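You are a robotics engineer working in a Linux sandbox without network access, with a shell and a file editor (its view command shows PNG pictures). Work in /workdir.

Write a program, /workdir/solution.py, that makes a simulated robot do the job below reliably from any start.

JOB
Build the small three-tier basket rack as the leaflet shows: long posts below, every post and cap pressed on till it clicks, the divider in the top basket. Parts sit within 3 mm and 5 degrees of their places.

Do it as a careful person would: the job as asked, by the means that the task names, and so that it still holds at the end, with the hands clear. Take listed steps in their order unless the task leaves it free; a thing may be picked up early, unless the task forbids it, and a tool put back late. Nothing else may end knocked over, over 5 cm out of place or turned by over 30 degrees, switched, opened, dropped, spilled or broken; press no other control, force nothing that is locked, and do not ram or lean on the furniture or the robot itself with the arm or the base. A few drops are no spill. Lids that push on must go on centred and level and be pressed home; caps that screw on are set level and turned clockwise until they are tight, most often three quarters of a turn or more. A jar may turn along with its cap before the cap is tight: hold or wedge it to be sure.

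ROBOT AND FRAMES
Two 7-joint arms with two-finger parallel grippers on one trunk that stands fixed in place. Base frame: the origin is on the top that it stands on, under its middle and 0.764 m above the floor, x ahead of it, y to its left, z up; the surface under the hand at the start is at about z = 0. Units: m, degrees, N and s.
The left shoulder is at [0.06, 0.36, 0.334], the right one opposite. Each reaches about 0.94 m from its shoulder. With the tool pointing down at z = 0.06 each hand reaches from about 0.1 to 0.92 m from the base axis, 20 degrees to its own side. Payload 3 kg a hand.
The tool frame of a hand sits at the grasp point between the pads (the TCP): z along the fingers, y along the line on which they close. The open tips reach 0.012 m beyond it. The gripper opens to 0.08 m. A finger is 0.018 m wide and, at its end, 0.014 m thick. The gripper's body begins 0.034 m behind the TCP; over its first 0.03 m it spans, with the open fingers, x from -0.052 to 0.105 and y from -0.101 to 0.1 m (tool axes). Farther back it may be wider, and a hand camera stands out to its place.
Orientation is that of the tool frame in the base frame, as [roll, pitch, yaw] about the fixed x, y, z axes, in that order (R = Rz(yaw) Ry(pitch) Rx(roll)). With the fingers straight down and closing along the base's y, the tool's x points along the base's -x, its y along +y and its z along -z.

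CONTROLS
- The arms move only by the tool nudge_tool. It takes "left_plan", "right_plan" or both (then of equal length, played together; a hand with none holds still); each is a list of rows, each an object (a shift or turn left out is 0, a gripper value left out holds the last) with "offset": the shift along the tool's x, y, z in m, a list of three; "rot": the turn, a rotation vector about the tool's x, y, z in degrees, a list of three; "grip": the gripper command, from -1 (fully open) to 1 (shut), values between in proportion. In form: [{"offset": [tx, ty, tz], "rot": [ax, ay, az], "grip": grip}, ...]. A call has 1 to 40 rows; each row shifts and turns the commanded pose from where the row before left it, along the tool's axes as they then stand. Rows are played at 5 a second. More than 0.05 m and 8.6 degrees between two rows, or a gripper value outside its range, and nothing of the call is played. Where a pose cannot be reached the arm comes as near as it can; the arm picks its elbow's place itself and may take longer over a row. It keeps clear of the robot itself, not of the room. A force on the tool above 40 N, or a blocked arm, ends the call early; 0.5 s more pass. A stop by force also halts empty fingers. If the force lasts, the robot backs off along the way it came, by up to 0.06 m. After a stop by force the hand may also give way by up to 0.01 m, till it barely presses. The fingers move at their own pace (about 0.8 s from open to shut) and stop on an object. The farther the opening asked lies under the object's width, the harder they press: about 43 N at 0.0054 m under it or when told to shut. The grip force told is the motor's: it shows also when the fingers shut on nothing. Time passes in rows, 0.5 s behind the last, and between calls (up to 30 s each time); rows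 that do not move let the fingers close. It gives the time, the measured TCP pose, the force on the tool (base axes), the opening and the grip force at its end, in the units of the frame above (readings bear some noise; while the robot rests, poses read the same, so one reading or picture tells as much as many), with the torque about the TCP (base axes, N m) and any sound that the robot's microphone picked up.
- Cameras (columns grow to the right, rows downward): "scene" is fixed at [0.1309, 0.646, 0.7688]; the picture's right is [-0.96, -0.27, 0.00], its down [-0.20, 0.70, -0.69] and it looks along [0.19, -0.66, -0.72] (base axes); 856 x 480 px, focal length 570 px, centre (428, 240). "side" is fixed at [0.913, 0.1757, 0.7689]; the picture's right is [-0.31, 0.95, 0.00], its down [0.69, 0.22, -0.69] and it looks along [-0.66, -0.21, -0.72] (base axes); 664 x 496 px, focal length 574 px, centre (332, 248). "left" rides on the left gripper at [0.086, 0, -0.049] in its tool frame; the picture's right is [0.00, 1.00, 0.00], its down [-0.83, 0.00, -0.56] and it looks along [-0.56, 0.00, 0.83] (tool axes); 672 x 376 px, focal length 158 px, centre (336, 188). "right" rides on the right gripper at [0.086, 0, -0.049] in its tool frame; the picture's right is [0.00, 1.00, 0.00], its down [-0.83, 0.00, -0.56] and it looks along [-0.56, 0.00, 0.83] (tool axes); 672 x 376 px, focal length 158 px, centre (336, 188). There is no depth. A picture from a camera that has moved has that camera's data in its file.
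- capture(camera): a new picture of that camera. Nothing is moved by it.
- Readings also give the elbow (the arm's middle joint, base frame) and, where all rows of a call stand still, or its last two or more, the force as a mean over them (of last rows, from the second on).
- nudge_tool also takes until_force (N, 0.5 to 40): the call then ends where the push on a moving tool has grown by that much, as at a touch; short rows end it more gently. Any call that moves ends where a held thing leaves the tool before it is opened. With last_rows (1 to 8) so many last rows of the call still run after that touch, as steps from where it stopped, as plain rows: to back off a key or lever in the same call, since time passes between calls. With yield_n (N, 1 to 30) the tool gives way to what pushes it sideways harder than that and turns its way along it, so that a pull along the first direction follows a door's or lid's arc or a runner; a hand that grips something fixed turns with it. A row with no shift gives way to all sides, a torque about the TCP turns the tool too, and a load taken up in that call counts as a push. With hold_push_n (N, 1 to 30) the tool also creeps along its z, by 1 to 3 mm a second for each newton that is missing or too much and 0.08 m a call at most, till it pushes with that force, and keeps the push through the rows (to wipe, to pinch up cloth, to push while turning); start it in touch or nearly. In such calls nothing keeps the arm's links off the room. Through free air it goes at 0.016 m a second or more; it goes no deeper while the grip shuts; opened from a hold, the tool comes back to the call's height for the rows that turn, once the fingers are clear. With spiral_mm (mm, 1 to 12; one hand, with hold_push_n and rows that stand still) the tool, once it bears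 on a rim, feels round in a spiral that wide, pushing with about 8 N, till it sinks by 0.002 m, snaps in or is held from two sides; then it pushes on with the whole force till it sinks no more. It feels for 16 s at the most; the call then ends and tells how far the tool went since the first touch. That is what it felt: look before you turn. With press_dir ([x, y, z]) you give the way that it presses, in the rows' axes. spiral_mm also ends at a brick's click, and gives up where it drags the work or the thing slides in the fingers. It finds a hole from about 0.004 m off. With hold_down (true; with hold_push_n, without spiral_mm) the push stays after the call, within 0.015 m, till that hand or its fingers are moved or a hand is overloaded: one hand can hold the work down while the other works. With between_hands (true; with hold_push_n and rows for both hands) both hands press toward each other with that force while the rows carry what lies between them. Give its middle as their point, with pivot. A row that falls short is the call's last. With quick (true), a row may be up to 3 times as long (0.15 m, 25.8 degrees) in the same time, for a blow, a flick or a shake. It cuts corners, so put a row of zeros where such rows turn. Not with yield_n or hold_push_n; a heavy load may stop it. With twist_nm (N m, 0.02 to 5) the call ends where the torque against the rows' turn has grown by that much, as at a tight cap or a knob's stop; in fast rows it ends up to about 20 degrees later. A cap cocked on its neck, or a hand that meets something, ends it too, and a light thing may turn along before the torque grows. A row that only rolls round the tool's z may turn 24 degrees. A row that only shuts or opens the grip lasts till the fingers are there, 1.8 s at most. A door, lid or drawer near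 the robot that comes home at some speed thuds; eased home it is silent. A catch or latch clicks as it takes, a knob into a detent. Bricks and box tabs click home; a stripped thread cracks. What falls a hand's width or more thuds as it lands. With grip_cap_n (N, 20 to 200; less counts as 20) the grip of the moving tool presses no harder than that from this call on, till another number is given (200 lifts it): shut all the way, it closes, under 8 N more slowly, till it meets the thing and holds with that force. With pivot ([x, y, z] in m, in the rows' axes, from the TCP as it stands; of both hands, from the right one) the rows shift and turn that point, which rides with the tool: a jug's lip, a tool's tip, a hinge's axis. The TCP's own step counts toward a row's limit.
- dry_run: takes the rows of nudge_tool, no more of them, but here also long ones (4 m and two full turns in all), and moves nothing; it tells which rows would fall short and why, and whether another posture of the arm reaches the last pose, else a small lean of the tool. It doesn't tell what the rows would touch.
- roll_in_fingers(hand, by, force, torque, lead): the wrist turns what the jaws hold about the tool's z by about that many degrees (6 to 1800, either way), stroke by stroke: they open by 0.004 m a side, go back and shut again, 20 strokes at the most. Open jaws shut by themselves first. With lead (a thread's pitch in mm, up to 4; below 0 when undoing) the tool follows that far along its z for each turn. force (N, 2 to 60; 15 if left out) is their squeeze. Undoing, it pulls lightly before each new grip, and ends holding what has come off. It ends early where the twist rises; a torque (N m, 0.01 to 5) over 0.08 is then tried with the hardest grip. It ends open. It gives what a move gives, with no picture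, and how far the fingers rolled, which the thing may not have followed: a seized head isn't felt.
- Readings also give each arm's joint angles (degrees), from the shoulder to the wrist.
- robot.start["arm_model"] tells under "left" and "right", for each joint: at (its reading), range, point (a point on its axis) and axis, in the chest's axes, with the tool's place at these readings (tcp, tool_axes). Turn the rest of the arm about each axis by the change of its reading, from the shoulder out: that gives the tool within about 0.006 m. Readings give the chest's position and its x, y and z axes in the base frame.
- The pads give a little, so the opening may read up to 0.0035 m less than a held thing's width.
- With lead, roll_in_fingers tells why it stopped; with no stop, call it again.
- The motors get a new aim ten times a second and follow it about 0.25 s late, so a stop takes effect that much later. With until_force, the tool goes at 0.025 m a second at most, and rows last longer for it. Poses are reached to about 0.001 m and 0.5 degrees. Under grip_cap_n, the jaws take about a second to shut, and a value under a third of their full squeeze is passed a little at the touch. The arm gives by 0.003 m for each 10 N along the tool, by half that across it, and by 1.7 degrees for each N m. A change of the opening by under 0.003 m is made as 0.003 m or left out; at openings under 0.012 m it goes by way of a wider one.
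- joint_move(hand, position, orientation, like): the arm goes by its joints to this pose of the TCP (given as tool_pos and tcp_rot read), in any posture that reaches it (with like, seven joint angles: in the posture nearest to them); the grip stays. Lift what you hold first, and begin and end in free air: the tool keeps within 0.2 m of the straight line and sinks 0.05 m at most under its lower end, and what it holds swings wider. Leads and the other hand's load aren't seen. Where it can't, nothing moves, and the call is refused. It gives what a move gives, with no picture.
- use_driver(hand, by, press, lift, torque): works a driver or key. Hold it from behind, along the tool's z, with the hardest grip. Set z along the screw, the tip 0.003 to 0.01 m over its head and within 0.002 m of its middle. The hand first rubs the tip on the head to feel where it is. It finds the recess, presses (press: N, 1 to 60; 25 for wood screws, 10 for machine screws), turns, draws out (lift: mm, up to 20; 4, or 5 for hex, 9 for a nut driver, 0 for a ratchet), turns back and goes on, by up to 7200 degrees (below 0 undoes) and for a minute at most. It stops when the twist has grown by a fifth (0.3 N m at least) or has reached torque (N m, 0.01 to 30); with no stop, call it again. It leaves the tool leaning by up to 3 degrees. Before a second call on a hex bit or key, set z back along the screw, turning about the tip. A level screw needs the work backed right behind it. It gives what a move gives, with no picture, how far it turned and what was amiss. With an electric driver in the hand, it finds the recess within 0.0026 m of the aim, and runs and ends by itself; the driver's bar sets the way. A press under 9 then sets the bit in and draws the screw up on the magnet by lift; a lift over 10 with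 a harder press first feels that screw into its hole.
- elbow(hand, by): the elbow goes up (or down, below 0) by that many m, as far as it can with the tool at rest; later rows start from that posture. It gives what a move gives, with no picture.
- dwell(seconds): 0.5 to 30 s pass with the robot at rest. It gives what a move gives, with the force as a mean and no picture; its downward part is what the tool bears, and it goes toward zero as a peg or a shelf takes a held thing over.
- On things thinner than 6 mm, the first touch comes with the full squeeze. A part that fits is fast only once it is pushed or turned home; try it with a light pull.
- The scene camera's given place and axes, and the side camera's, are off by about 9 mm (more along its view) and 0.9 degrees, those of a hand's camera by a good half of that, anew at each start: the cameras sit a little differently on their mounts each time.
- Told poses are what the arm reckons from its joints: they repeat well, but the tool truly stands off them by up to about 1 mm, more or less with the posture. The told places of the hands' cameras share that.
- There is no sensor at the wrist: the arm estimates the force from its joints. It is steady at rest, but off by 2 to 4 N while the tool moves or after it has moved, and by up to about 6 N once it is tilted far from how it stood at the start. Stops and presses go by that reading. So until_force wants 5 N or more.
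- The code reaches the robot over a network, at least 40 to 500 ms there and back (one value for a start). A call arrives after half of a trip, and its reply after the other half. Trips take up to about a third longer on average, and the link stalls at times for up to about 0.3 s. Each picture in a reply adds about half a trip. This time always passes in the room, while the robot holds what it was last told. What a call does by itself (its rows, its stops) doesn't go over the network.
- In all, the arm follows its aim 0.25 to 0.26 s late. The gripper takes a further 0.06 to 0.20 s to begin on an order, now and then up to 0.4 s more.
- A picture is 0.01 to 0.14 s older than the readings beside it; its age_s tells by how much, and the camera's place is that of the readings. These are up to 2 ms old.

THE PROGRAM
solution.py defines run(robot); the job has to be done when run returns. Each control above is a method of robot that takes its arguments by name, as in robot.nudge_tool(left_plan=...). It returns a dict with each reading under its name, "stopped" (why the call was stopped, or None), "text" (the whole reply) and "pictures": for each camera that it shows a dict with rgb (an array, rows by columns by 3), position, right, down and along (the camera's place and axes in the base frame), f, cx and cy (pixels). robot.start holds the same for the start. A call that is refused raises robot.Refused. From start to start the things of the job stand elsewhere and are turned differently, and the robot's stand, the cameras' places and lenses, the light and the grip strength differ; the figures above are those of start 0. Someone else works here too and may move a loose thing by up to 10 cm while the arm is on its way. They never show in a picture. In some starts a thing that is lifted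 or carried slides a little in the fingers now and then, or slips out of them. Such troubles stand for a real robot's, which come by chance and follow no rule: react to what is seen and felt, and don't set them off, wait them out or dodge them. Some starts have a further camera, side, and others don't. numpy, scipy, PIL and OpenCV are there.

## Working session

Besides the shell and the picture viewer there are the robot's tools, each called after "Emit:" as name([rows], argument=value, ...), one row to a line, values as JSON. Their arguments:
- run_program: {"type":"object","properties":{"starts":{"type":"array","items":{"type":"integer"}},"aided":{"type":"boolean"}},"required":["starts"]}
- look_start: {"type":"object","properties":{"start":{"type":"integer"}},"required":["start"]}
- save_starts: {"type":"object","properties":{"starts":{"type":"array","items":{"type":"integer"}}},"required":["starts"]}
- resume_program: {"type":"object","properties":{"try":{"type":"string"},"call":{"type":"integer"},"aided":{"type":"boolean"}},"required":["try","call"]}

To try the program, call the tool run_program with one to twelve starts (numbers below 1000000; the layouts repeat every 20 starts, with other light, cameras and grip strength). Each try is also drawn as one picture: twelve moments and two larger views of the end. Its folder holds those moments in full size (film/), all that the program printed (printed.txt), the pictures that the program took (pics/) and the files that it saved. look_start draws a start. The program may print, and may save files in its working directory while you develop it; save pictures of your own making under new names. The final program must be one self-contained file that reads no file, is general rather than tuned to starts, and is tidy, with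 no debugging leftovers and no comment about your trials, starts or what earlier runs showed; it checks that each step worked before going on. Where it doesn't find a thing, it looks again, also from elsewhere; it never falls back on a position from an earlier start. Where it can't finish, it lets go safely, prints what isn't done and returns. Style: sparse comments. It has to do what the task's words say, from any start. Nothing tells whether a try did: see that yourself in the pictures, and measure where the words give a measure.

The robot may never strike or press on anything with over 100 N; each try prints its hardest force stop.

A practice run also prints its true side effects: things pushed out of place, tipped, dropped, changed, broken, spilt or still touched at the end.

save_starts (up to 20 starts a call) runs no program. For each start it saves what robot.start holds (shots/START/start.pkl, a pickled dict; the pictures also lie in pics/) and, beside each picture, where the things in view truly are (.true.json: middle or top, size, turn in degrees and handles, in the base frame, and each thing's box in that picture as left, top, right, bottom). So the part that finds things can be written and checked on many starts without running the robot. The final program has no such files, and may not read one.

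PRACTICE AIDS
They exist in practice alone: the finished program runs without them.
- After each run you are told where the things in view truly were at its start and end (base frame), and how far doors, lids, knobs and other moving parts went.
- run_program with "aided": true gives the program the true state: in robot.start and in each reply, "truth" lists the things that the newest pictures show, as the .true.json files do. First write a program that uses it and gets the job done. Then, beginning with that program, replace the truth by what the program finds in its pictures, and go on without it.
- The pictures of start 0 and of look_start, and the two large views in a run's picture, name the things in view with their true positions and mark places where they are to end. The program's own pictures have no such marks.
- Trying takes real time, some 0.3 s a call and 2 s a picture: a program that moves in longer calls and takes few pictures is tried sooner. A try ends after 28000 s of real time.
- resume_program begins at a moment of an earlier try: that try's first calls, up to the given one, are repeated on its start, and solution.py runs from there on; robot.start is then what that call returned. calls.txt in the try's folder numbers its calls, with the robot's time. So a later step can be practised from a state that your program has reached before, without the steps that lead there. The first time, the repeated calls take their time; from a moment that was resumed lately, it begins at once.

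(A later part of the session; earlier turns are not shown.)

View /workdir/v/a.png

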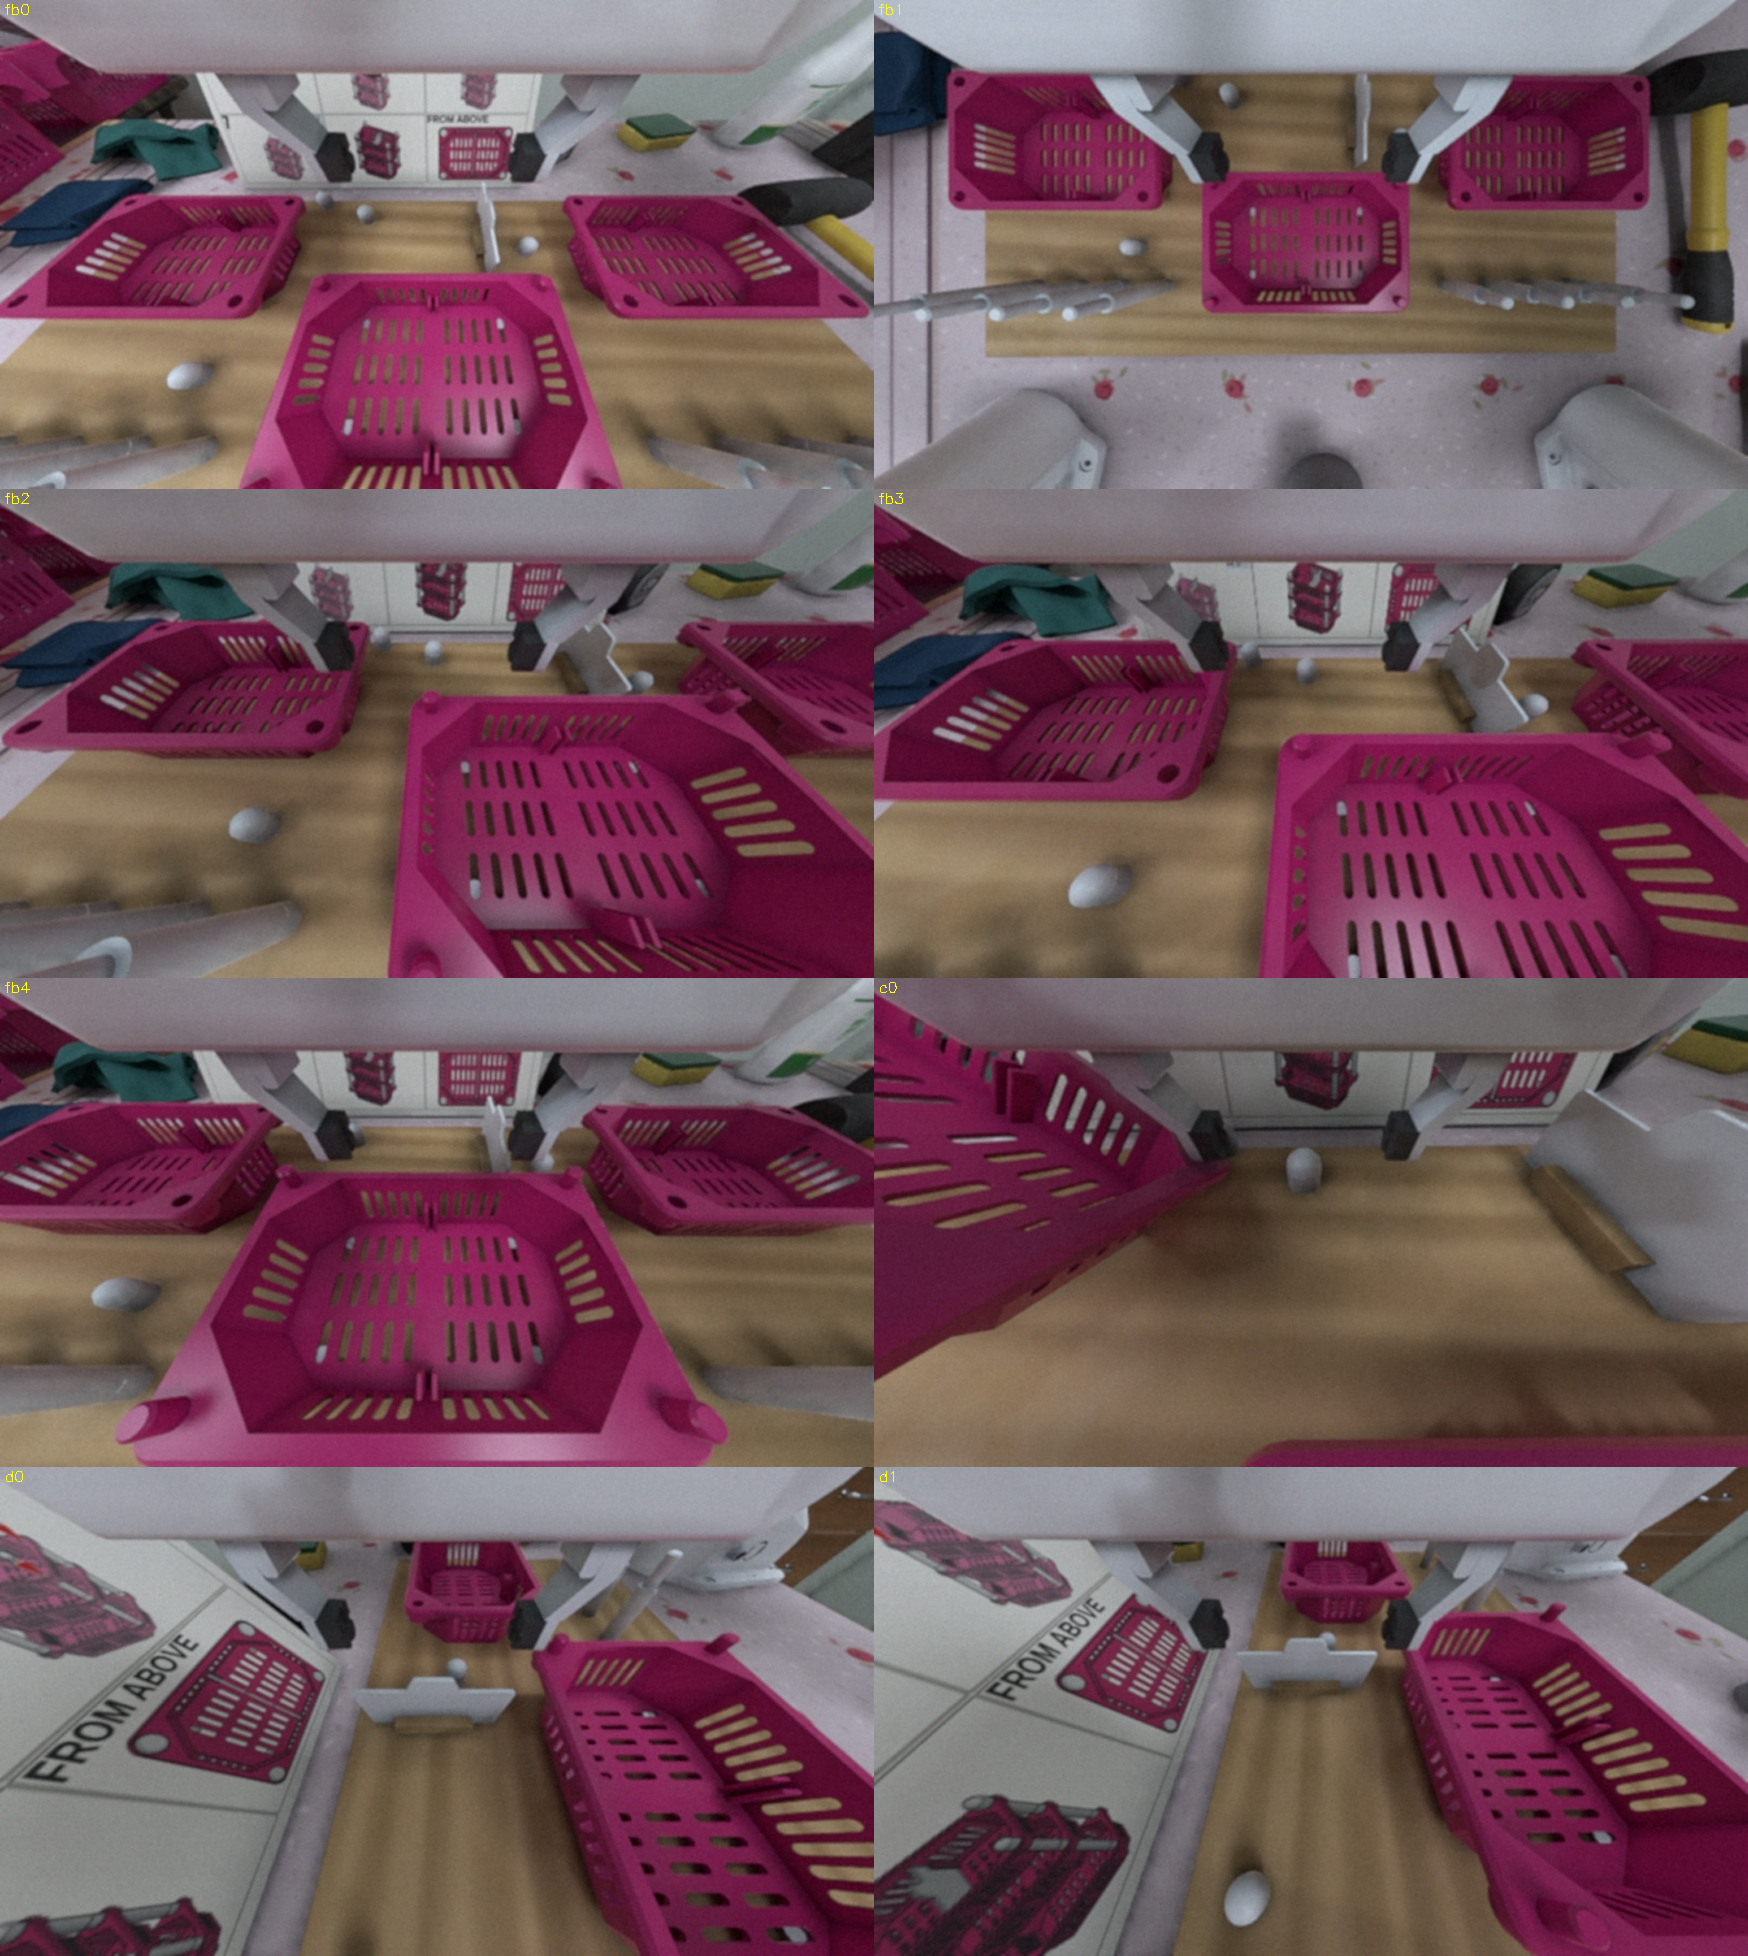

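View /workdir/v/b.png

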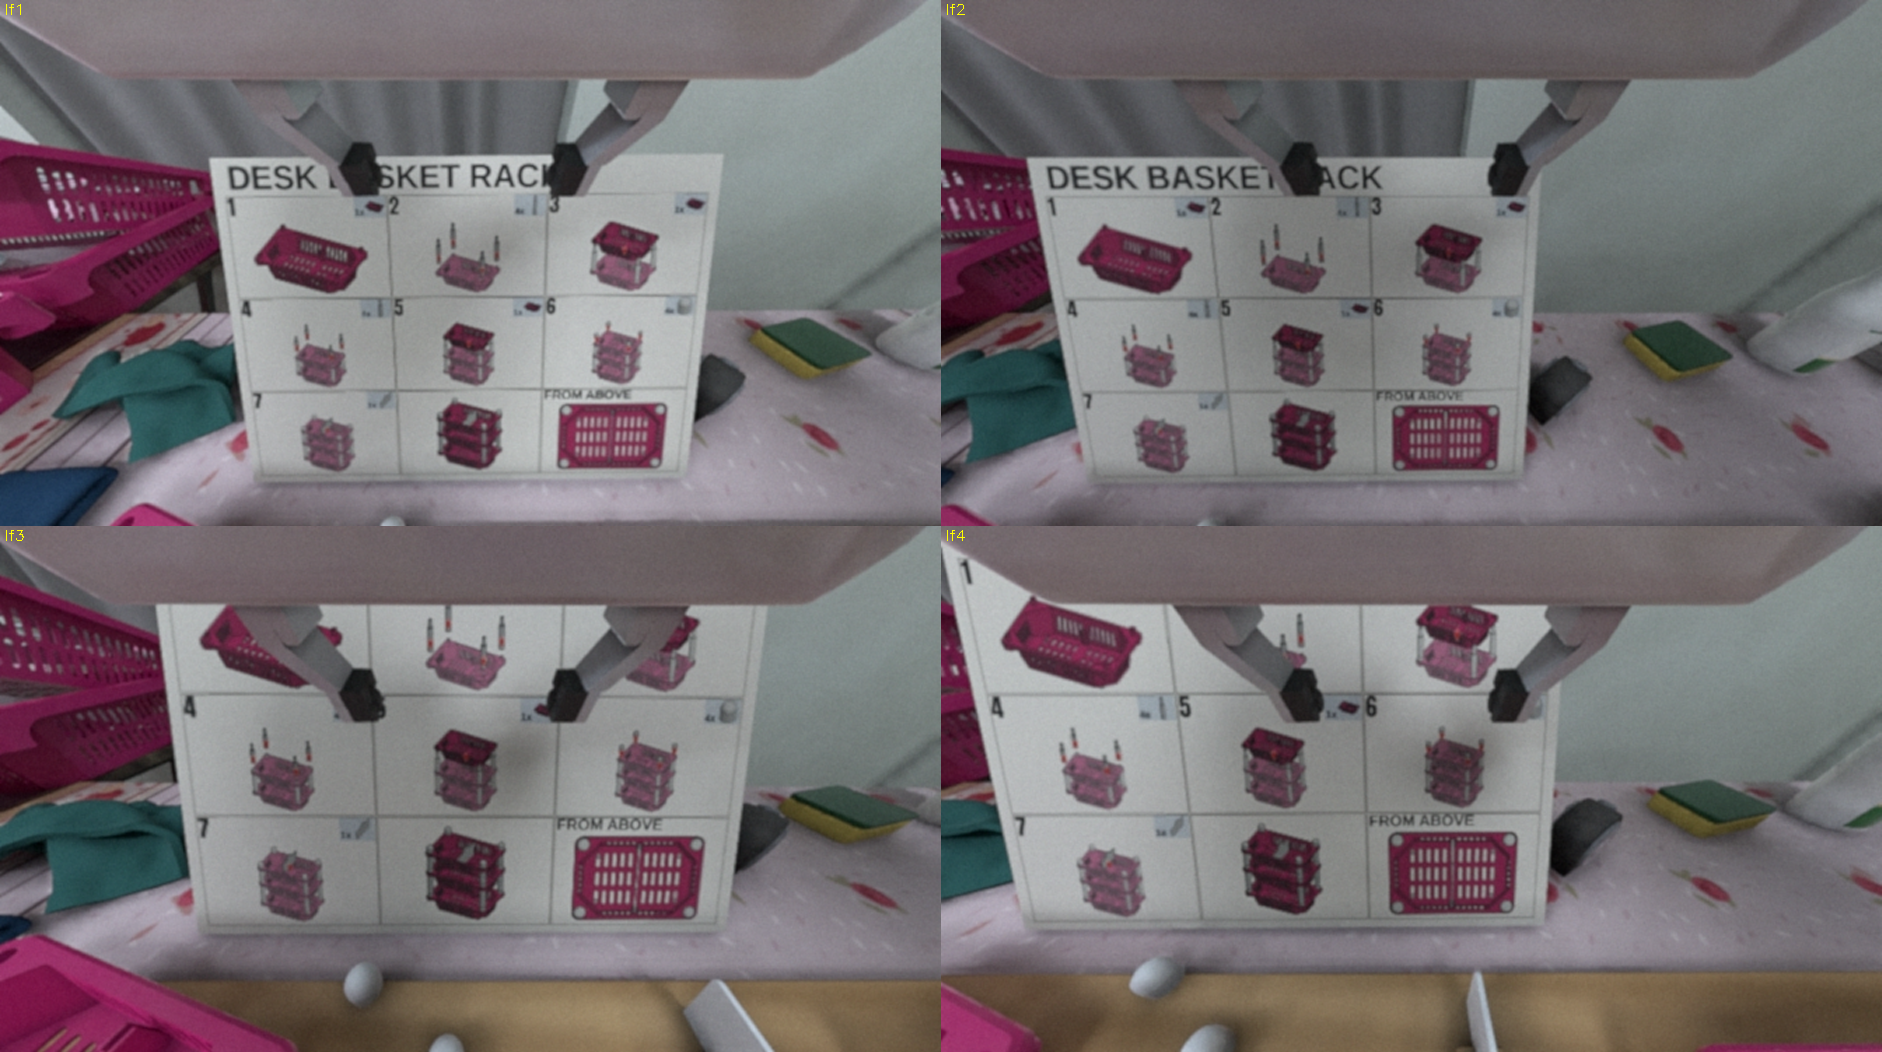

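```bash
cd /workdir; cat > base.py <<'E'
import numpy as np, cv2, pickle
from scipy.spatial.transform import Rotation as Rot
np.set_printoptions(precision=4,suppress=True,linewidth=160)
def Rz(a): return Rot.from_euler('z',a,degrees=True).as_matrix()
def Ry(a): return Rot.from_euler('y',a,degrees=True).as_matrix()
def Rx(a): return Rot.from_euler('x',a,degrees=True).as_matrix()
DOWN=np.diag([-1.,1,-1])
def O(yaw=0,tilt=0): return Rz(yaw)@Ry(tilt)@DOWN
class B:
    def __init__(s,robot):
        s.r=robot; s.last=robot.start; s.n=0; s.log=[]
        s.cmd={h:s.pose(h) for h in('left','right')}
    def pose(s,h):
        return np.array(s.last[h+'_tool_pos']), Rot.from_euler('xyz',s.last[h+'_tcp_rot'],degrees=True).as_matrix()
    def rows(s,h,p,R,step=0.04,ang=8,grip=None,start=None):
        p0,R0=start or s.cmd[h]
        p=np.array(p,float)
        rv=Rot.from_matrix(R0.T@R).as_rotvec(degrees=True)
        n=int(max(1,np.ceil(np.linalg.norm(p-p0)/step),np.ceil(np.linalg.norm(rv)/ang)))
        rows=[]
        for i in range(n):
            Ri=R0@Rot.from_rotvec(rv*i/n,degrees=True).as_matrix()
            r={'offset':(Ri.T@(p-p0)/n).tolist(),'rot':(rv/n).tolist()}
            if grip is not None: r['grip']=grip
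            rows.append(r)
        return rows
    def nudge(s,h,rows,**kw):
        s.last=s.r.nudge_tool(**{h+'_plan':rows},**kw)
        return s.last
    def show(s,h,tag=''):
        l=s.last
        ex=[x for x in l['text'].split('\n') if not x.startswith(('left','right','chest','time','truth'))]
        print(tag,'t',l['time'],l[h+'_tool_pos'],l[h+'_tcp_rot'],'F',l[h+'_ft_force'],'T',l[h+'_ft_torque'],'w',l[h+'_gripper_width'],l[h+'_grip_force'],l['stopped'] or '',ex or '')
    def go(s,h,p,R,step=0.04,grip=None,quiet=False,**kw):
        p=np.array(p,float)
        rows=s.rows(h,p,R,step,grip=grip)
        for i in range(0,len(rows),40):
            s.nudge(h,rows[i:i+40],**kw)
        s.cmd[h]=(p,R)
        if s.last['stopped'] or np.linalg.norm(s.pose(h)[0]-p)>0.01: s.cmd[h]=s.pose(h)
        if not quiet: s.show(h,f'go {h} {p}')
        return s.last
    def grip(s,h,w,**kw):
        s.nudge(h,[{'grip':float(1-w/0.04)}],**kw); s.show(h,f'grip {w}')
    def snap(s,cam,name):
        r=s.r.capture(camera=cam)
        p=r['pictures'][cam]
        cv2.imwrite(f'{name}.png',p['rgb'][:,:,::-1])
        pickle.dump(dict(r,last={k:v for k,v in s.last.items()}),open(f'{name}.pkl','wb'))
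        return r
    def truth(s,name=''):
        for t in s.last['truth']:
            if name in t['name']: print('   T',t['name'],t['centre'],t['yaw'],t['tilt'],t['foot_top_z'])
E
cat base.py > solution.py; cat >> solution.py <<'E'
def run(robot):
    b=B(robot)
    h='left'
    b.go('right',[0.4,-0.4,0.33],DOWN)
    b.go(h,[0.40,0.10,0.30],DOWN)
    b.last=robot.dwell(seconds=1); b.show(h)
    for i in range(4):
        b.go(h,[0.40+0.0003*(i+1),0.10,0.30],DOWN)
    r=b.snap(h,'x'); print({k:v for k,v in r.items() if k!='pictures'},{k:v for k,v in r['pictures'][h].items() if k!='rgb'})
    r=robot.dry_run(left_plan=b.rows(h,[0.26,0.3,0.1],DOWN,step=1)); print(r)
    r=robot.dry_run(left_plan=b.rows(h,[0.26,0.3,0.1],O(180-1),step=1,ang=180)); print(r)
    r=robot.dry_run(left_plan=b.rows(h,[0.26,0.3,0.1],O(90),step=0.05,ang=20)); print(r)
    r=robot.dry_run(left_plan=b.rows(h,[0.26,0.3,0.1],O(-90),step=0.05,ang=20)); print(r)
    k=0
    def view(c,z,yaw,tilt,back=0):
        # camera looks at c from height z
        nonlocal k
        R=O(yaw,tilt); al=R@np.array([-0.5628,0,0.8266])
        cam=np.array(c)-al*(z-c[2])/-al[2]+Rz(yaw)@[back,0,0]
        b.go(h,cam-R@[0.086,0,-0.049],R); b.snap(h,f'g{k:02d}'); k+=1
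    F=[0.31,0.02,0.05]
    for yaw in (0,-45,-90,45,90):
        view(F,0.24,yaw,34)
        view(F,0.17,yaw,0,0.02)
    view(F,0.18,0,20)
    P=[0.41,0.265,0.05]
    b.go(h,[0.40,0.10,0.25],DOWN)
    view(P,0.24,0,34); view(P,0.2,0,15);view(P,0.16,0,0,0.02)
    view(P,0.2,90,34); view(P,0.17,90,0,0.02); view(P,0.17,45,0,0.02);view(P,0.2,0,15)
    view(P,0.2,-90,34); view(P,0.17,-90,0,0.02)
    b.go(h,[0.40,0.25,0.25],O(-120))
    b.go(h,[0.30,0.26,0.2],O(-175)); b.snap(h,'p0')
    b.go(h,[0.28,0.26,0.13],O(-175)); b.snap(h,'p1')
    b.go(h,[0.26,0.285,0.13],O(-180)); b.snap(h,'p2')
    b.go(h,[0.26,0.285,0.13],O(-180),grip=0)
    b.go(h,[0.26,0.285,0.09],O(-180)); b.snap(h,'p3')
    b.go(h,[0.26,0.285,0.2],O(-180))
E
```

```text
(no output)
```

Emit:
run_program(starts=[0], aided=true)

```text
start 0: the program ran to its end; ended at 63 s after 64 calls; force stops 0; side effects: none; picture: runs/004_start0/film.png
truly, at the start (base frame, m): small footed basket middle [0.31, 0.02, 0.041], turned -90.0 degrees; small basket middle [0.41, 0.265, 0.032], turned -90.0 degrees; small basket middle [0.41, -0.225, 0.032], turned -90.0 degrees; basket divider middle [0.45, -0.04, 0.035], turned -90.0 degrees; long post middle [0.26, 0.185, 0.06], turned -90.0 degrees; long post middle [0.26, 0.235, 0.06], turned -90.0 degrees; long post middle [0.26, 0.285, 0.06], turned -90.0 degrees; long post middle [0.26, 0.335, 0.06], turned -90.0 degrees; short post middle [0.26, -0.145, 0.05], turned -90.0 degrees; short post middle [0.26, -0.195, 0.05], turned -90.0 degrees; short post middle [0.26, -0.245, 0.05], turned -90.0 degrees; short post middle [0.26, -0.295, 0.05], turned -90.0 degrees; post cap middle [0.43, -0.087, 0.02], turned 64.0 degrees; post cap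 middle [0.505, 0.167, 0.02], turned 63.0 degrees; post cap middle [0.479, 0.107, 0.02], turned -170.0 degrees; post cap middle [0.306, 0.217, 0.02], turned -78.0 degrees
truly, at the end (base frame, m): small footed basket middle [0.31, 0.02, 0.041], turned -90.0 degrees; small basket middle [0.41, 0.265, 0.032], turned -90.0 degrees; small basket middle [0.41, -0.225, 0.032], turned -90.0 degrees; basket divider middle [0.45, -0.04, 0.035], turned -90.0 degrees; long post middle [0.26, 0.185, 0.06], turned -90.0 degrees; long post middle [0.26, 0.235, 0.06], turned -90.0 degrees; long post middle [0.26, 0.285, 0.06], turned -90.0 degrees; long post middle [0.26, 0.335, 0.06], turned -90.0 degrees; short post middle [0.26, -0.145, 0.05], turned -90.0 degrees; short post middle [0.26, -0.195, 0.05], turned -90.0 degrees; short post middle [0.26, -0.245, 0.05], turned -90.0 degrees; short post middle [0.26, -0.295, 0.05], turned -90.0 degrees; post cap middle [0.43, -0.087, 0.02], turned 64.0 degrees; post cap middle [0.505, 0.167, 0.02], turned 63.0 degrees; post cap middle [0.479, 0.107, 0.02], turned -170.0 degrees; post cap middle [0.306, 0.217, 0.02], turned -78.0 degrees
, 0.0, 1.1] T [0.06, 0.11, -0.25] w 0.08 0.0  
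go left [0.341  0.02   0.1045] t 34.9 [0.3416, 0.0203, 0.1041] [179.8, -20.3, 179.8] F [-3.8, 0.4, -0.9] T [0.05, -0.16, 0.03] w 0.08 0.1  
go left [0.4  0.1  0.25] t 36.6 [0.4002, 0.101, 0.2495] [-179.9, 0.0, -179.9] F [-1.5, -0.5, 0.1] T [0.17, 0.01, -0.12] w 0.08 0.1  
go left [0.4531 0.265  0.1513] t 38.3 [0.4536, 0.2657, 0.1507] [-179.9, -34.1, 179.9] F [-0.4, -1.2, -1.0] T [0.24, 0.27, -0.11] w 0.08 0.1  
go left [0.428  0.265  0.1304] t 39.6 [0.428, 0.2653, 0.1302] [-179.8, -14.9, -179.8] F [1.0, -0.2, 0.7] T [0.02, 0.24, -0.1] w 0.08 0.1  
go left [0.4411 0.265  0.111 ] t 40.7 [0.441, 0.2657, 0.1109] [180.0, -0.2, -179.8] F [-1.8, -0.9, 2.9] T [0.21, 0.15, -0.17] w 0.08 0.0  
go left [0.41   0.3082 0.1113] t 43.9 [0.4102, 0.3085, 0.1111] [179.9, -34.0, -89.9] F [-1.2, -0.1, 0.6] T [0.05, 0.02, -0.28] w 0.08 0.0  
go left [0.41   0.2893 0.121 ] t 45.6 [0.4102, 0.2901, 0.1213] [-179.7, 0.2, -89.8] F [0.0, 1.6, -0.2] T [-0.1, 0.27, -0.22] w 0.08 0.0  
go left [0.4272 0.2822 0.121 ] t 47.5 [0.4278, 0.2826, 0.1209] [179.7, 0.0, -135.1] F [-1.5, 1.8, 0.7] T [-0.18, 0.12, -0.03] w 0.08 0.1  
go left [0.428  0.265  0.1304] t 49.4 [0.4286, 0.265, 0.1302] [-180.0, -15.0, 179.9] F [-2.0, 1.0, -1.2] T [-0.06, 0.15, -0.1] w 0.08 0.0  
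go left [0.41   0.2218 0.1113] t 52.5 [0.4103, 0.2225, 0.1111] [179.8, -33.8, 89.9] F [0.6, 1.5, 2.8] T [-0.24, 0.16, 0.18] w 0.08 0.1  
go left [0.41   0.2407 0.121 ] t 54.2 [0.4101, 0.2406, 0.1204] [-179.8, 0.0, 90.0] F [-2.1, -1.3, 0.1] T [0.13, -0.07, -0.11] w 0.08 0.0  
go left [0.4  0.25 0.25] t 55.8 [0.3999, 0.2501, 0.2501] [-180.0, -0.1, 60.0] F [-0.1, 0.4, -0.4] T [-0.11, 0.25, -0.21] w 0.08 0.1  
go left [0.3  0.26 0.2 ] t 57.8 [0.3003, 0.261, 0.2005] [-179.9, -0.4, 4.7] F [-0.7, 1.0, 0.7] T [-0.2, 0.09, -0.14] w 0.08 0.1  
go left [0.28 0.26 0.13] t 58.9 [0.2927, 0.2596, 0.1696] [-179.7, 0.1, 4.9] F [-0.3, 0.7, 0.1] T [-0.06, 0.2, -0.19] w 0.08 0.1  
go left [0.26  0.285 0.13 ] t 59.8 [0.2927, 0.2598, 0.1698] [-179.8, 0.2, 5.0] F [-0.3, 0.6, 0.2] T [-0.06, 0.2, -0.19] w 0.08 0.1  
go left [0.26  0.285 0.13 ] t 61.2 [0.2925, 0.2608, 0.1686] [-179.8, 0.2, 5.0] F [-0.3, -0.3, 0.8] T [0.12, 0.2, -0.11] w 0.04 0.1  
go left [0.26  0.285 0.09 ] t 62.0 [0.2924, 0.2606, 0.1675] [-179.8, 0.2, 5.0] F [-0.7, 0.4, 0.7] T [-0.04, 0.17, -0.12] w 0.04 0.1  
go left [0.26  0.285 0.2  ] t 62.9 [0.2924, 0.2617, 0.1694] [-179.9, 0.7, 4.4] F [-0.7, -0.1, 0.3] T [0.0, 0.14, -0.15] w 0.04 0.0
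```

```bash
cd /workdir; head -22 runs/004_start0/printed.txt | cut -c1-1100; grep -n "" runs/004_start0/printed.txt | sed -n 10,13p | wc
```

```text
go right [ 0.4  -0.4   0.33] t 2.7 [0.4005, -0.3995, 0.3299] [-180.0, 0.0, -180.0] F [1.4, -0.9, 0.6] T [-0.02, 0.2, 0.01] w 0.08 0.1  
go left [0.4 0.1 0.3] t 4.5 [0.4002, 0.1001, 0.2998] [179.9, -0.1, -179.9] F [-0.7, 1.4, 0.7] T [-0.09, 0.13, -0.19] w 0.08 0.0  
 t 6.0 [0.4001, 0.1003, 0.2998] [179.9, -0.1, 180.0] F [-0.6, 1.2, 0.5] T [-0.07, 0.13, -0.19] w 0.08 0.1  
go left [0.4003 0.1    0.3   ] t 6.8 [0.4001, 0.1003, 0.2998] [179.9, -0.1, 180.0] F [-0.6, 1.2, 0.5] T [-0.06, 0.15, -0.19] w 0.08 0.1  
go left [0.4006 0.1    0.3   ] t 7.6 [0.4001, 0.1003, 0.2998] [179.9, -0.1, 180.0] F [-0.5, 1.3, 0.4] T [-0.07, 0.14, -0.19] w 0.08 0.2  
go left [0.4009 0.1    0.3   ] t 8.3 [0.4013, 0.1005, 0.2998] [179.9, -0.1, 180.0] F [-1.1, 1.4, 1.2] T [0.0, 0.06, -0.11] w 0.08 0.1  
go left [0.4012 0.1    0.3   ] t 9.1 [0.4012, 0.1004, 0.2998] [179.9, -0.1, 180.0] F [-0.9, 1.4, 1.3] T [0.0, 0.09, -0.12] w 0.08 0.0  
{'stopped': None, 'text': 'taken', 'taken': '', 'truth': [{'name': 'small footed basket', 'centre': [0.31, 0.02, 0.041], 'size': [0.2, 0.136, 0.063], 'yaw': -90.0, 'tilt': 0, 'foot_top_z': [0.009, 0.072]}, {'name': 'small basket', 'centre': [0.41, 0.265, 0.032], 'size': [0.2, 0.136, 0.046], 'yaw': -90.0, 'tilt': 0, 'foot_top_z': [0.009, 0.055]}, {'name': 'small basket', 'centre': [0.41, -0.225, 0.032], 'size': [0.2, 0.136, 0.046], 'yaw': -90.0, 'tilt': 0, 'foot_top_z': [0.009, 0.055]}, {'name': 'basket divider', 'centre': [0.45, -0.04, 0.035], 'size': [0.003, 0.112, 0.052], 'yaw': -90.0, 'tilt': 0, 'foot_top_z': [0.009, 0.061]}, {'name': 'long post', 'centre': [0.26, 0.185, 0.06], 'size': [0.016, 0.016, 0.102], 'yaw':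 -90.0, 'tilt': 0, 'foot_top_z': [0.009, 0.111]}, {'name': 'long post', 'centre': [0.26, 0.235, 0.06], 'size': [0.016, 0.016, 0.102], 'yaw': -90.0, 'tilt': 0, 'foot_top_z': [0.009, 0.111]}, {'name': 'long post', 'centre': [0.26, 0.285, 0.06], 'size': [0.016, 0.016, 0.102], 'yaw': -90.0, 'tilt': 0, 'foot_top_z': [0.009, 0.111]}, {'name': 'long post', 'centre': [0.26, 0.33
{'stopped': None, 'text': 'left hand would fall short: row 1 (row 1: joint 2, 4 at its end (1 is at the shoulder); short by 0.076 m and 0.0 degrees; another posture of the arm reaches the last pose)', 'left hand would fall short': 'row 1 (row 1: joint 2, 4 at its end (1 is at the shoulder); short by 0.076 m and 0.0 degrees; another posture of the arm reaches the last pose)', 'truth': [{'name': 'small footed basket', 'centre': [0.31, 0.02, 0.041], 'size': [0.2, 0.136, 0.063], 'yaw': -90.0, 'tilt': 0, 'foot_top_z': [0.009, 0.072]}, {'name': 'small basket', 'centre': [0.41, 0.265, 0.032], 'size': [0.2, 0.136, 0.046], 'yaw': -90.0, 'tilt': 0, 'foot_top_z': [0.009, 0.055]}, {'name': 'small basket', 'centre': [0.41, -0.225, 0.032], 'size': [0.2, 0.136, 0.046], 'yaw': -90.0, 'tilt': 0, 'foot_top_z': [0.009, 0.055]}, {'name': 'basket divider', 'centre': [0.45, -0.04, 0.035], 'size': [0.003, 0.112, 0.052], 'yaw': -90.0, 'tilt': 0, 'foot_top_z': [0.009, 0.061]}, {'name': 'long post', 'centre': [0.26, 0.185, 0.06], 'size': [0.016, 0.016, 0.102], 'yaw': -90.0, 'tilt': 0, 'foot_top_z': [0.009, 0.
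{'stopped': None, 'text': 'left hand would fall short: row 1 (row 1: joint 2, 4 at its end (1 is at the shoulder); short by 0.075 m and 42.0 degrees; another posture of the arm reaches the last pose)', 'left hand would fall short': 'row 1 (row 1: joint 2, 4 at its end (1 is at the shoulder); short by 0.075 m and 42.0 degrees; another posture of the arm reaches the last pose)', 'truth': [{'name': 'small footed basket', 'centre': [0.31, 0.02, 0.041], 'size': [0.2, 0.136, 0.063], 'yaw': -90.0, 'tilt': 0, 'foot_top_z': [0.009, 0.072]}, {'name': 'small basket', 'centre': [0.41, 0.265, 0.032], 'size': [0.2, 0.136, 0.046], 'yaw': -90.0, 'tilt': 0, 'foot_top_z': [0.009, 0.055]}, {'name': 'small basket', 'centre': [0.41, -0.225, 0.032], 'size': [0.2, 0.136, 0.046], 'yaw': -90.0, 'tilt': 0, 'foot_top_z': [0.009, 0.055]}, {'name': 'basket divider', 'centre': [0.45, -0.04, 0.035], 'size': [0.003, 0.112, 0.052], 'yaw': -90.0, 'tilt': 0, 'foot_top_z': [0.009, 0.061]}, {'name': 'long post', 'centre': [0.26, 0.185, 0.06], 'size': [0.016, 0.016, 0.102], 'yaw': -90.0, 'tilt': 0, 'foot_top_z': [0.009, 
{'stopped': None, 'text': 'left hand would fall short: row 6, 7 (row 6: joint 2, 4 at its end (1 is at the shoulder); short by 0.031 m and 8.0 degrees; another posture of the arm reaches the last pose)', 'left hand would fall short': 'row 6, 7 (row 6: joint 2, 4 at its end (1 is at the shoulder); short by 0.031 m and 8.0 degrees; another posture of the arm reaches the last pose)', 'truth': [{'name': 'small footed basket', 'centre': [0.31, 0.02, 0.041], 'size': [0.2, 0.136, 0.063], 'yaw': -90.0, 'tilt': 0, 'foot_top_z': [0.009, 0.072]}, {'name': 'small basket', 'centre': [0.41, 0.265, 0.032], 'size': [0.2, 0.136, 0.046], 'yaw': -90.0, 'tilt': 0, 'foot_top_z': [0.009, 0.055]}, {'name': 'small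 basket', 'centre': [0.41, -0.225, 0.032], 'size': [0.2, 0.136, 0.046], 'yaw': -90.0, 'tilt': 0, 'foot_top_z': [0.009, 0.055]}, {'name': 'basket divider', 'centre': [0.45, -0.04, 0.035], 'size': [0.003, 0.112, 0.052], 'yaw': -90.0, 'tilt': 0, 'foot_top_z': [0.009, 0.061]}, {'name': 'long post', 'centre': [0.26, 0.185, 0.06], 'size': [0.016, 0.016, 0.102], 'yaw': -90.0, 'tilt': 0, 'foot_top_z': [0.0
{'stopped': None, 'text': 'left hand would fall short: row 6, 7 (row 6: joint 2, 4 at its end (1 is at the shoulder); short by 0.031 m and 8.0 degrees; another posture of the arm reaches the last pose)', 'left hand would fall short': 'row 6, 7 (row 6: joint 2, 4 at its end (1 is at the shoulder); short by 0.031 m and 8.0 degrees; another posture of the arm reaches the last pose)', 'truth': [{'name': 'small footed basket', 'centre': [0.31, 0.02, 0.041], 'size': [0.2, 0.136, 0.063], 'yaw': -90.0, 'tilt': 0, 'foot_top_z': [0.009, 0.072]}, {'name': 'small basket', 'centre': [0.41, 0.265, 0.032], 'size': [0.2, 0.136, 0.046], 'yaw': -90.0, 'tilt': 0, 'foot_top_z': [0.009, 0.055]}, {'name': 'small basket', 'centre': [0.41, -0.225, 0.032], 'size': [0.2, 0.136, 0.046], 'yaw': -90.0, 'tilt': 0, 'foot_top_z': [0.009, 0.055]}, {'name': 'basket divider', 'centre': [0.45, -0.04, 0.035], 'size': [0.003, 0.112, 0.052], 'yaw': -90.0, 'tilt': 0, 'foot_top_z': [0.009, 0.061]}, {'name': 'long post', 'centre': [0.26, 0.185, 0.06], 'size': [0.016, 0.016, 0.102], 'yaw': -90.0, 'tilt': 0, 'foot_top_z': [0.0
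go left [0.3531 0.02   0.1513] t 11.1 [0.3531, 0.0201, 0.1507] [179.9, -33.9, 179.9] F [-0.7, -0.3, 0.7] T [-0.05, 0.0, -0.2] w 0.08 0.0  
go left [0.3343 0.02   0.121 ] t 12.8 [0.3347, 0.0199, 0.1207] [-179.8, 0.1, 179.8] F [-1.5, 0.1, 0.3] T [-0.08, 0.02, -0.35] w 0.08 0.1  
go left [ 0.3405 -0.0105  0.1513] t 14.9 [0.3411, -0.0096, 0.1517] [179.8, -34.1, 134.9] F [-0.6, 0.1, -1.0] T [-0.1, 0.28, -0.1] w 0.08 0.1  
go left [0.3272 0.0028 0.121 ] t 16.6 [0.3274, 0.0031, 0.121] [179.9, 0.1, 135.0] F [-0.7, -0.5, 1.4] T [0.13, 0.06, -0.06] w 0.08 0.0  
go left [ 0.31   -0.0231  0.1513] t 18.7 [0.3106, -0.0221, 0.1511] [179.9, -34.1, 90.1] F [-0.4, 0.3, 1.1] T [-0.13, 0.27, -0.03] w 0.08 0.0  
go left [ 0.31   -0.0043  0.121 ] t 20.5 [0.3097, -0.0045, 0.121] [179.9, -0.1, 89.9] F [-0.9, -1.1, 0.6] T [0.07, 0.23, -0.13] w 0.08 0.0  
go left [0.3405 0.0505 0.1513] t 24.8 [0.3409, 0.0508, 0.1507] [-180.0, -33.9, -134.6] F [-2.0, -1.3, -1.3] T [0.18, 0.09, -0.16] w 0.08 0.2  
go left [0.3272 0.0372 0.121 ] t 26.5 [0.3272, 0.0374, 0.1204] [179.6, 0.0, -134.8] F [0.5, -0.6, 1.3] T [0.01, 0.26, -0.09] w 0.08 0.0  
go left [0.31   0.0631 0.1513] t 28.6 [0.3098, 0.0629, 0.1514] [180.0, -34.0, -90.0] F [-2.3, -1.3, 0.8] T [0.27, 0.11, -0.22] w 0.08 0.0  
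go left [0.31   0.0443 0.121 ] t 31.8 [0.3099, 0.0451, 0.1195] [180.0, 0.3, -90.1] F [-0.8, 0.0, 1.1] T [0.06, 0.11, -0.25] w 0.08 0.0  
      4    1129    8178
```

View /workdir/runs/004_start0/film.png

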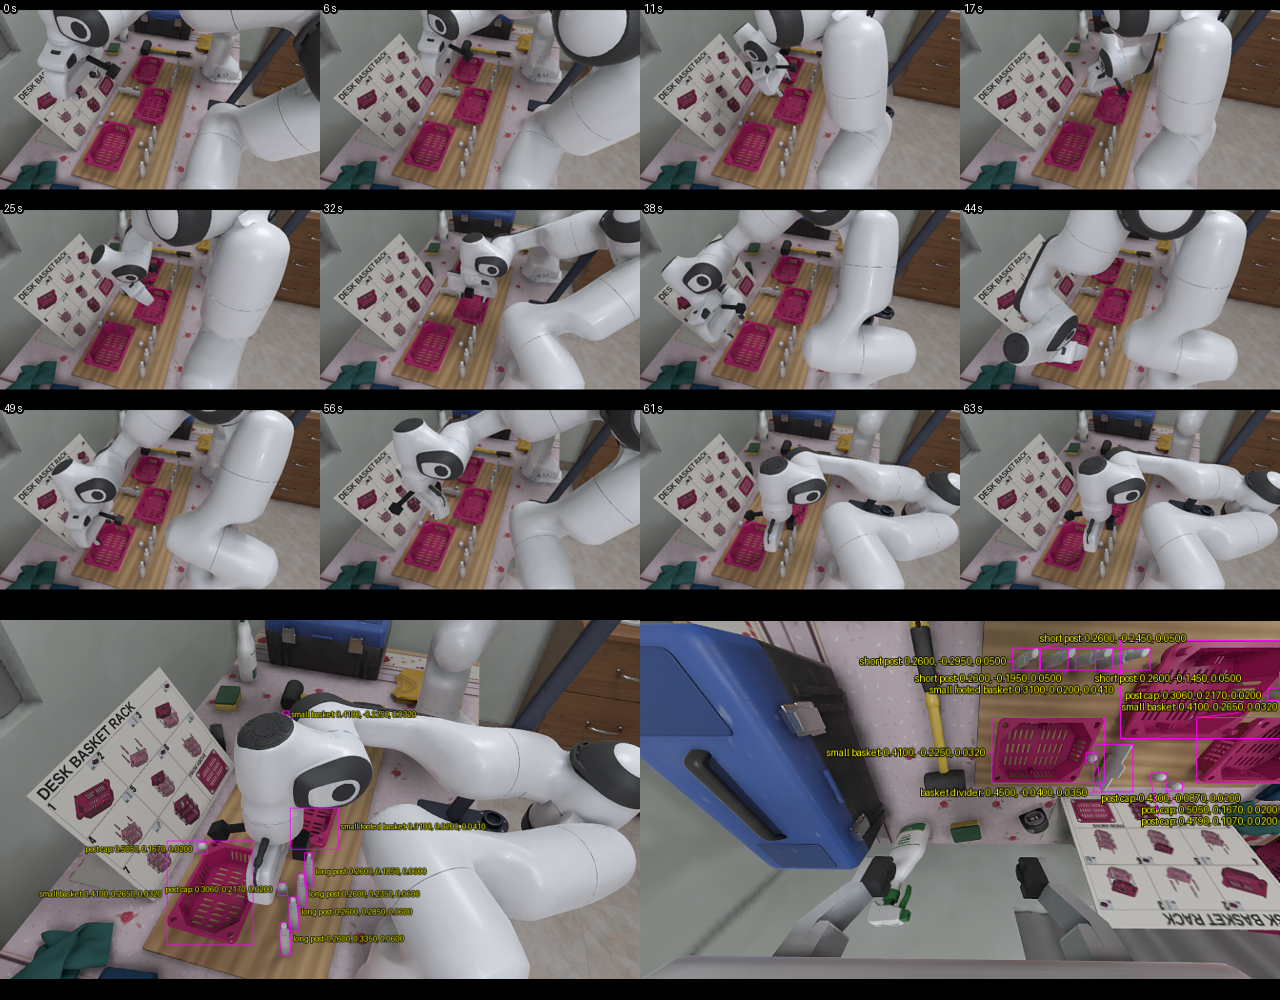

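```bash
cd /workdir; cat > geo.py <<'E'
import numpy as np, cv2, pickle, glob
from scipy.spatial.transform import Rotation as Rot
from scipy.optimize import least_squares
np.set_printoptions(precision=4,suppress=True,linewidth=160)
def load(f):
    r=pickle.load(open(f,'rb')); p=list(r['pictures'].values())[0]
    R=np.array([p['right'],p['down'],p['along']]).T
    u,_,vt=np.linalg.svd(R); R=u@vt
    return dict(rgb=p['rgb'],R=R,p=np.array(p['position']),f=p['f'],c=np.array([p['cx'],p['cy']]),last=r.get('last'),truth=r.get('truth'),name=f)
def cam(v,k):
    return v['p']+v['R']@k[:3], v['R']@Rot.from_rotvec(k[3:6]).as_matrix()
def proj(v,k,X):
    p,R=cam(v,k); q=(X-p)@R
    f=v['f']*(1+(k[6] if len(k)>6 else 0))
    u=q[...,:2]/q[...,2:]
    if len(k)>7: u=u*(1+k[7]*(u**2).sum(-1,keepdims=True))
    return u*f+v['c']-0.5
def rect(v,k,c,z,half,res,img=None):
    a=np.arange(-half[0],half[0]+1e-9,res); b=np.arange(-half[1],half[1]+1e-9,res)
    A,Bb=np.meshgrid(a,b,indexing='ij')
    X=np.stack([c[0]-A,c[1]-Bb,A*0+z],-1)
    uv=proj(v,k,X).astype(np.float32)
    return cv2.remap(v['rgb'] if img is None else img,uv[...,0],uv[...,1],cv2.INTER_CUBIC)
def back(v,k,uv,z):
    p,R=cam(v,k); d=np.c_[(uv+0.5-v['c'])/v['f'],np.ones(len(uv))]@R.T
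    return p+d*((z-p[2])/d[:,2])[:,None]
E
cat > t1.py <<'E'
from geo import *
vs=[load(f) for f in sorted(glob.glob('runs/004_start0/g*.pkl'))]
k=np.zeros(6)
# track features on the floor plane by matching rectified patches
from scipy.sparse import lil_matrix
def mag(rgb):
    f=rgb.astype(np.float32); return np.clip(f[...,1]/(f[...,0]+8)*300,0,255).astype(np.uint8)
ims=[rect(v,k,(0.31,0.02),0.02,(0.08,0.11),0.0005) for v in vs[:11]]+[rect(v,k,(0.41,0.265),0.012,(0.08,0.11),0.0005) for v in vs[11:]]
ims=[i[:,:,::-1] for i in ims]
cv2.imwrite('v/a.png',np.vstack([np.hstack(ims[i:i+4]) for i in range(0,20,4)]))
E
python3 t1.py
```

```text
(no output)
```

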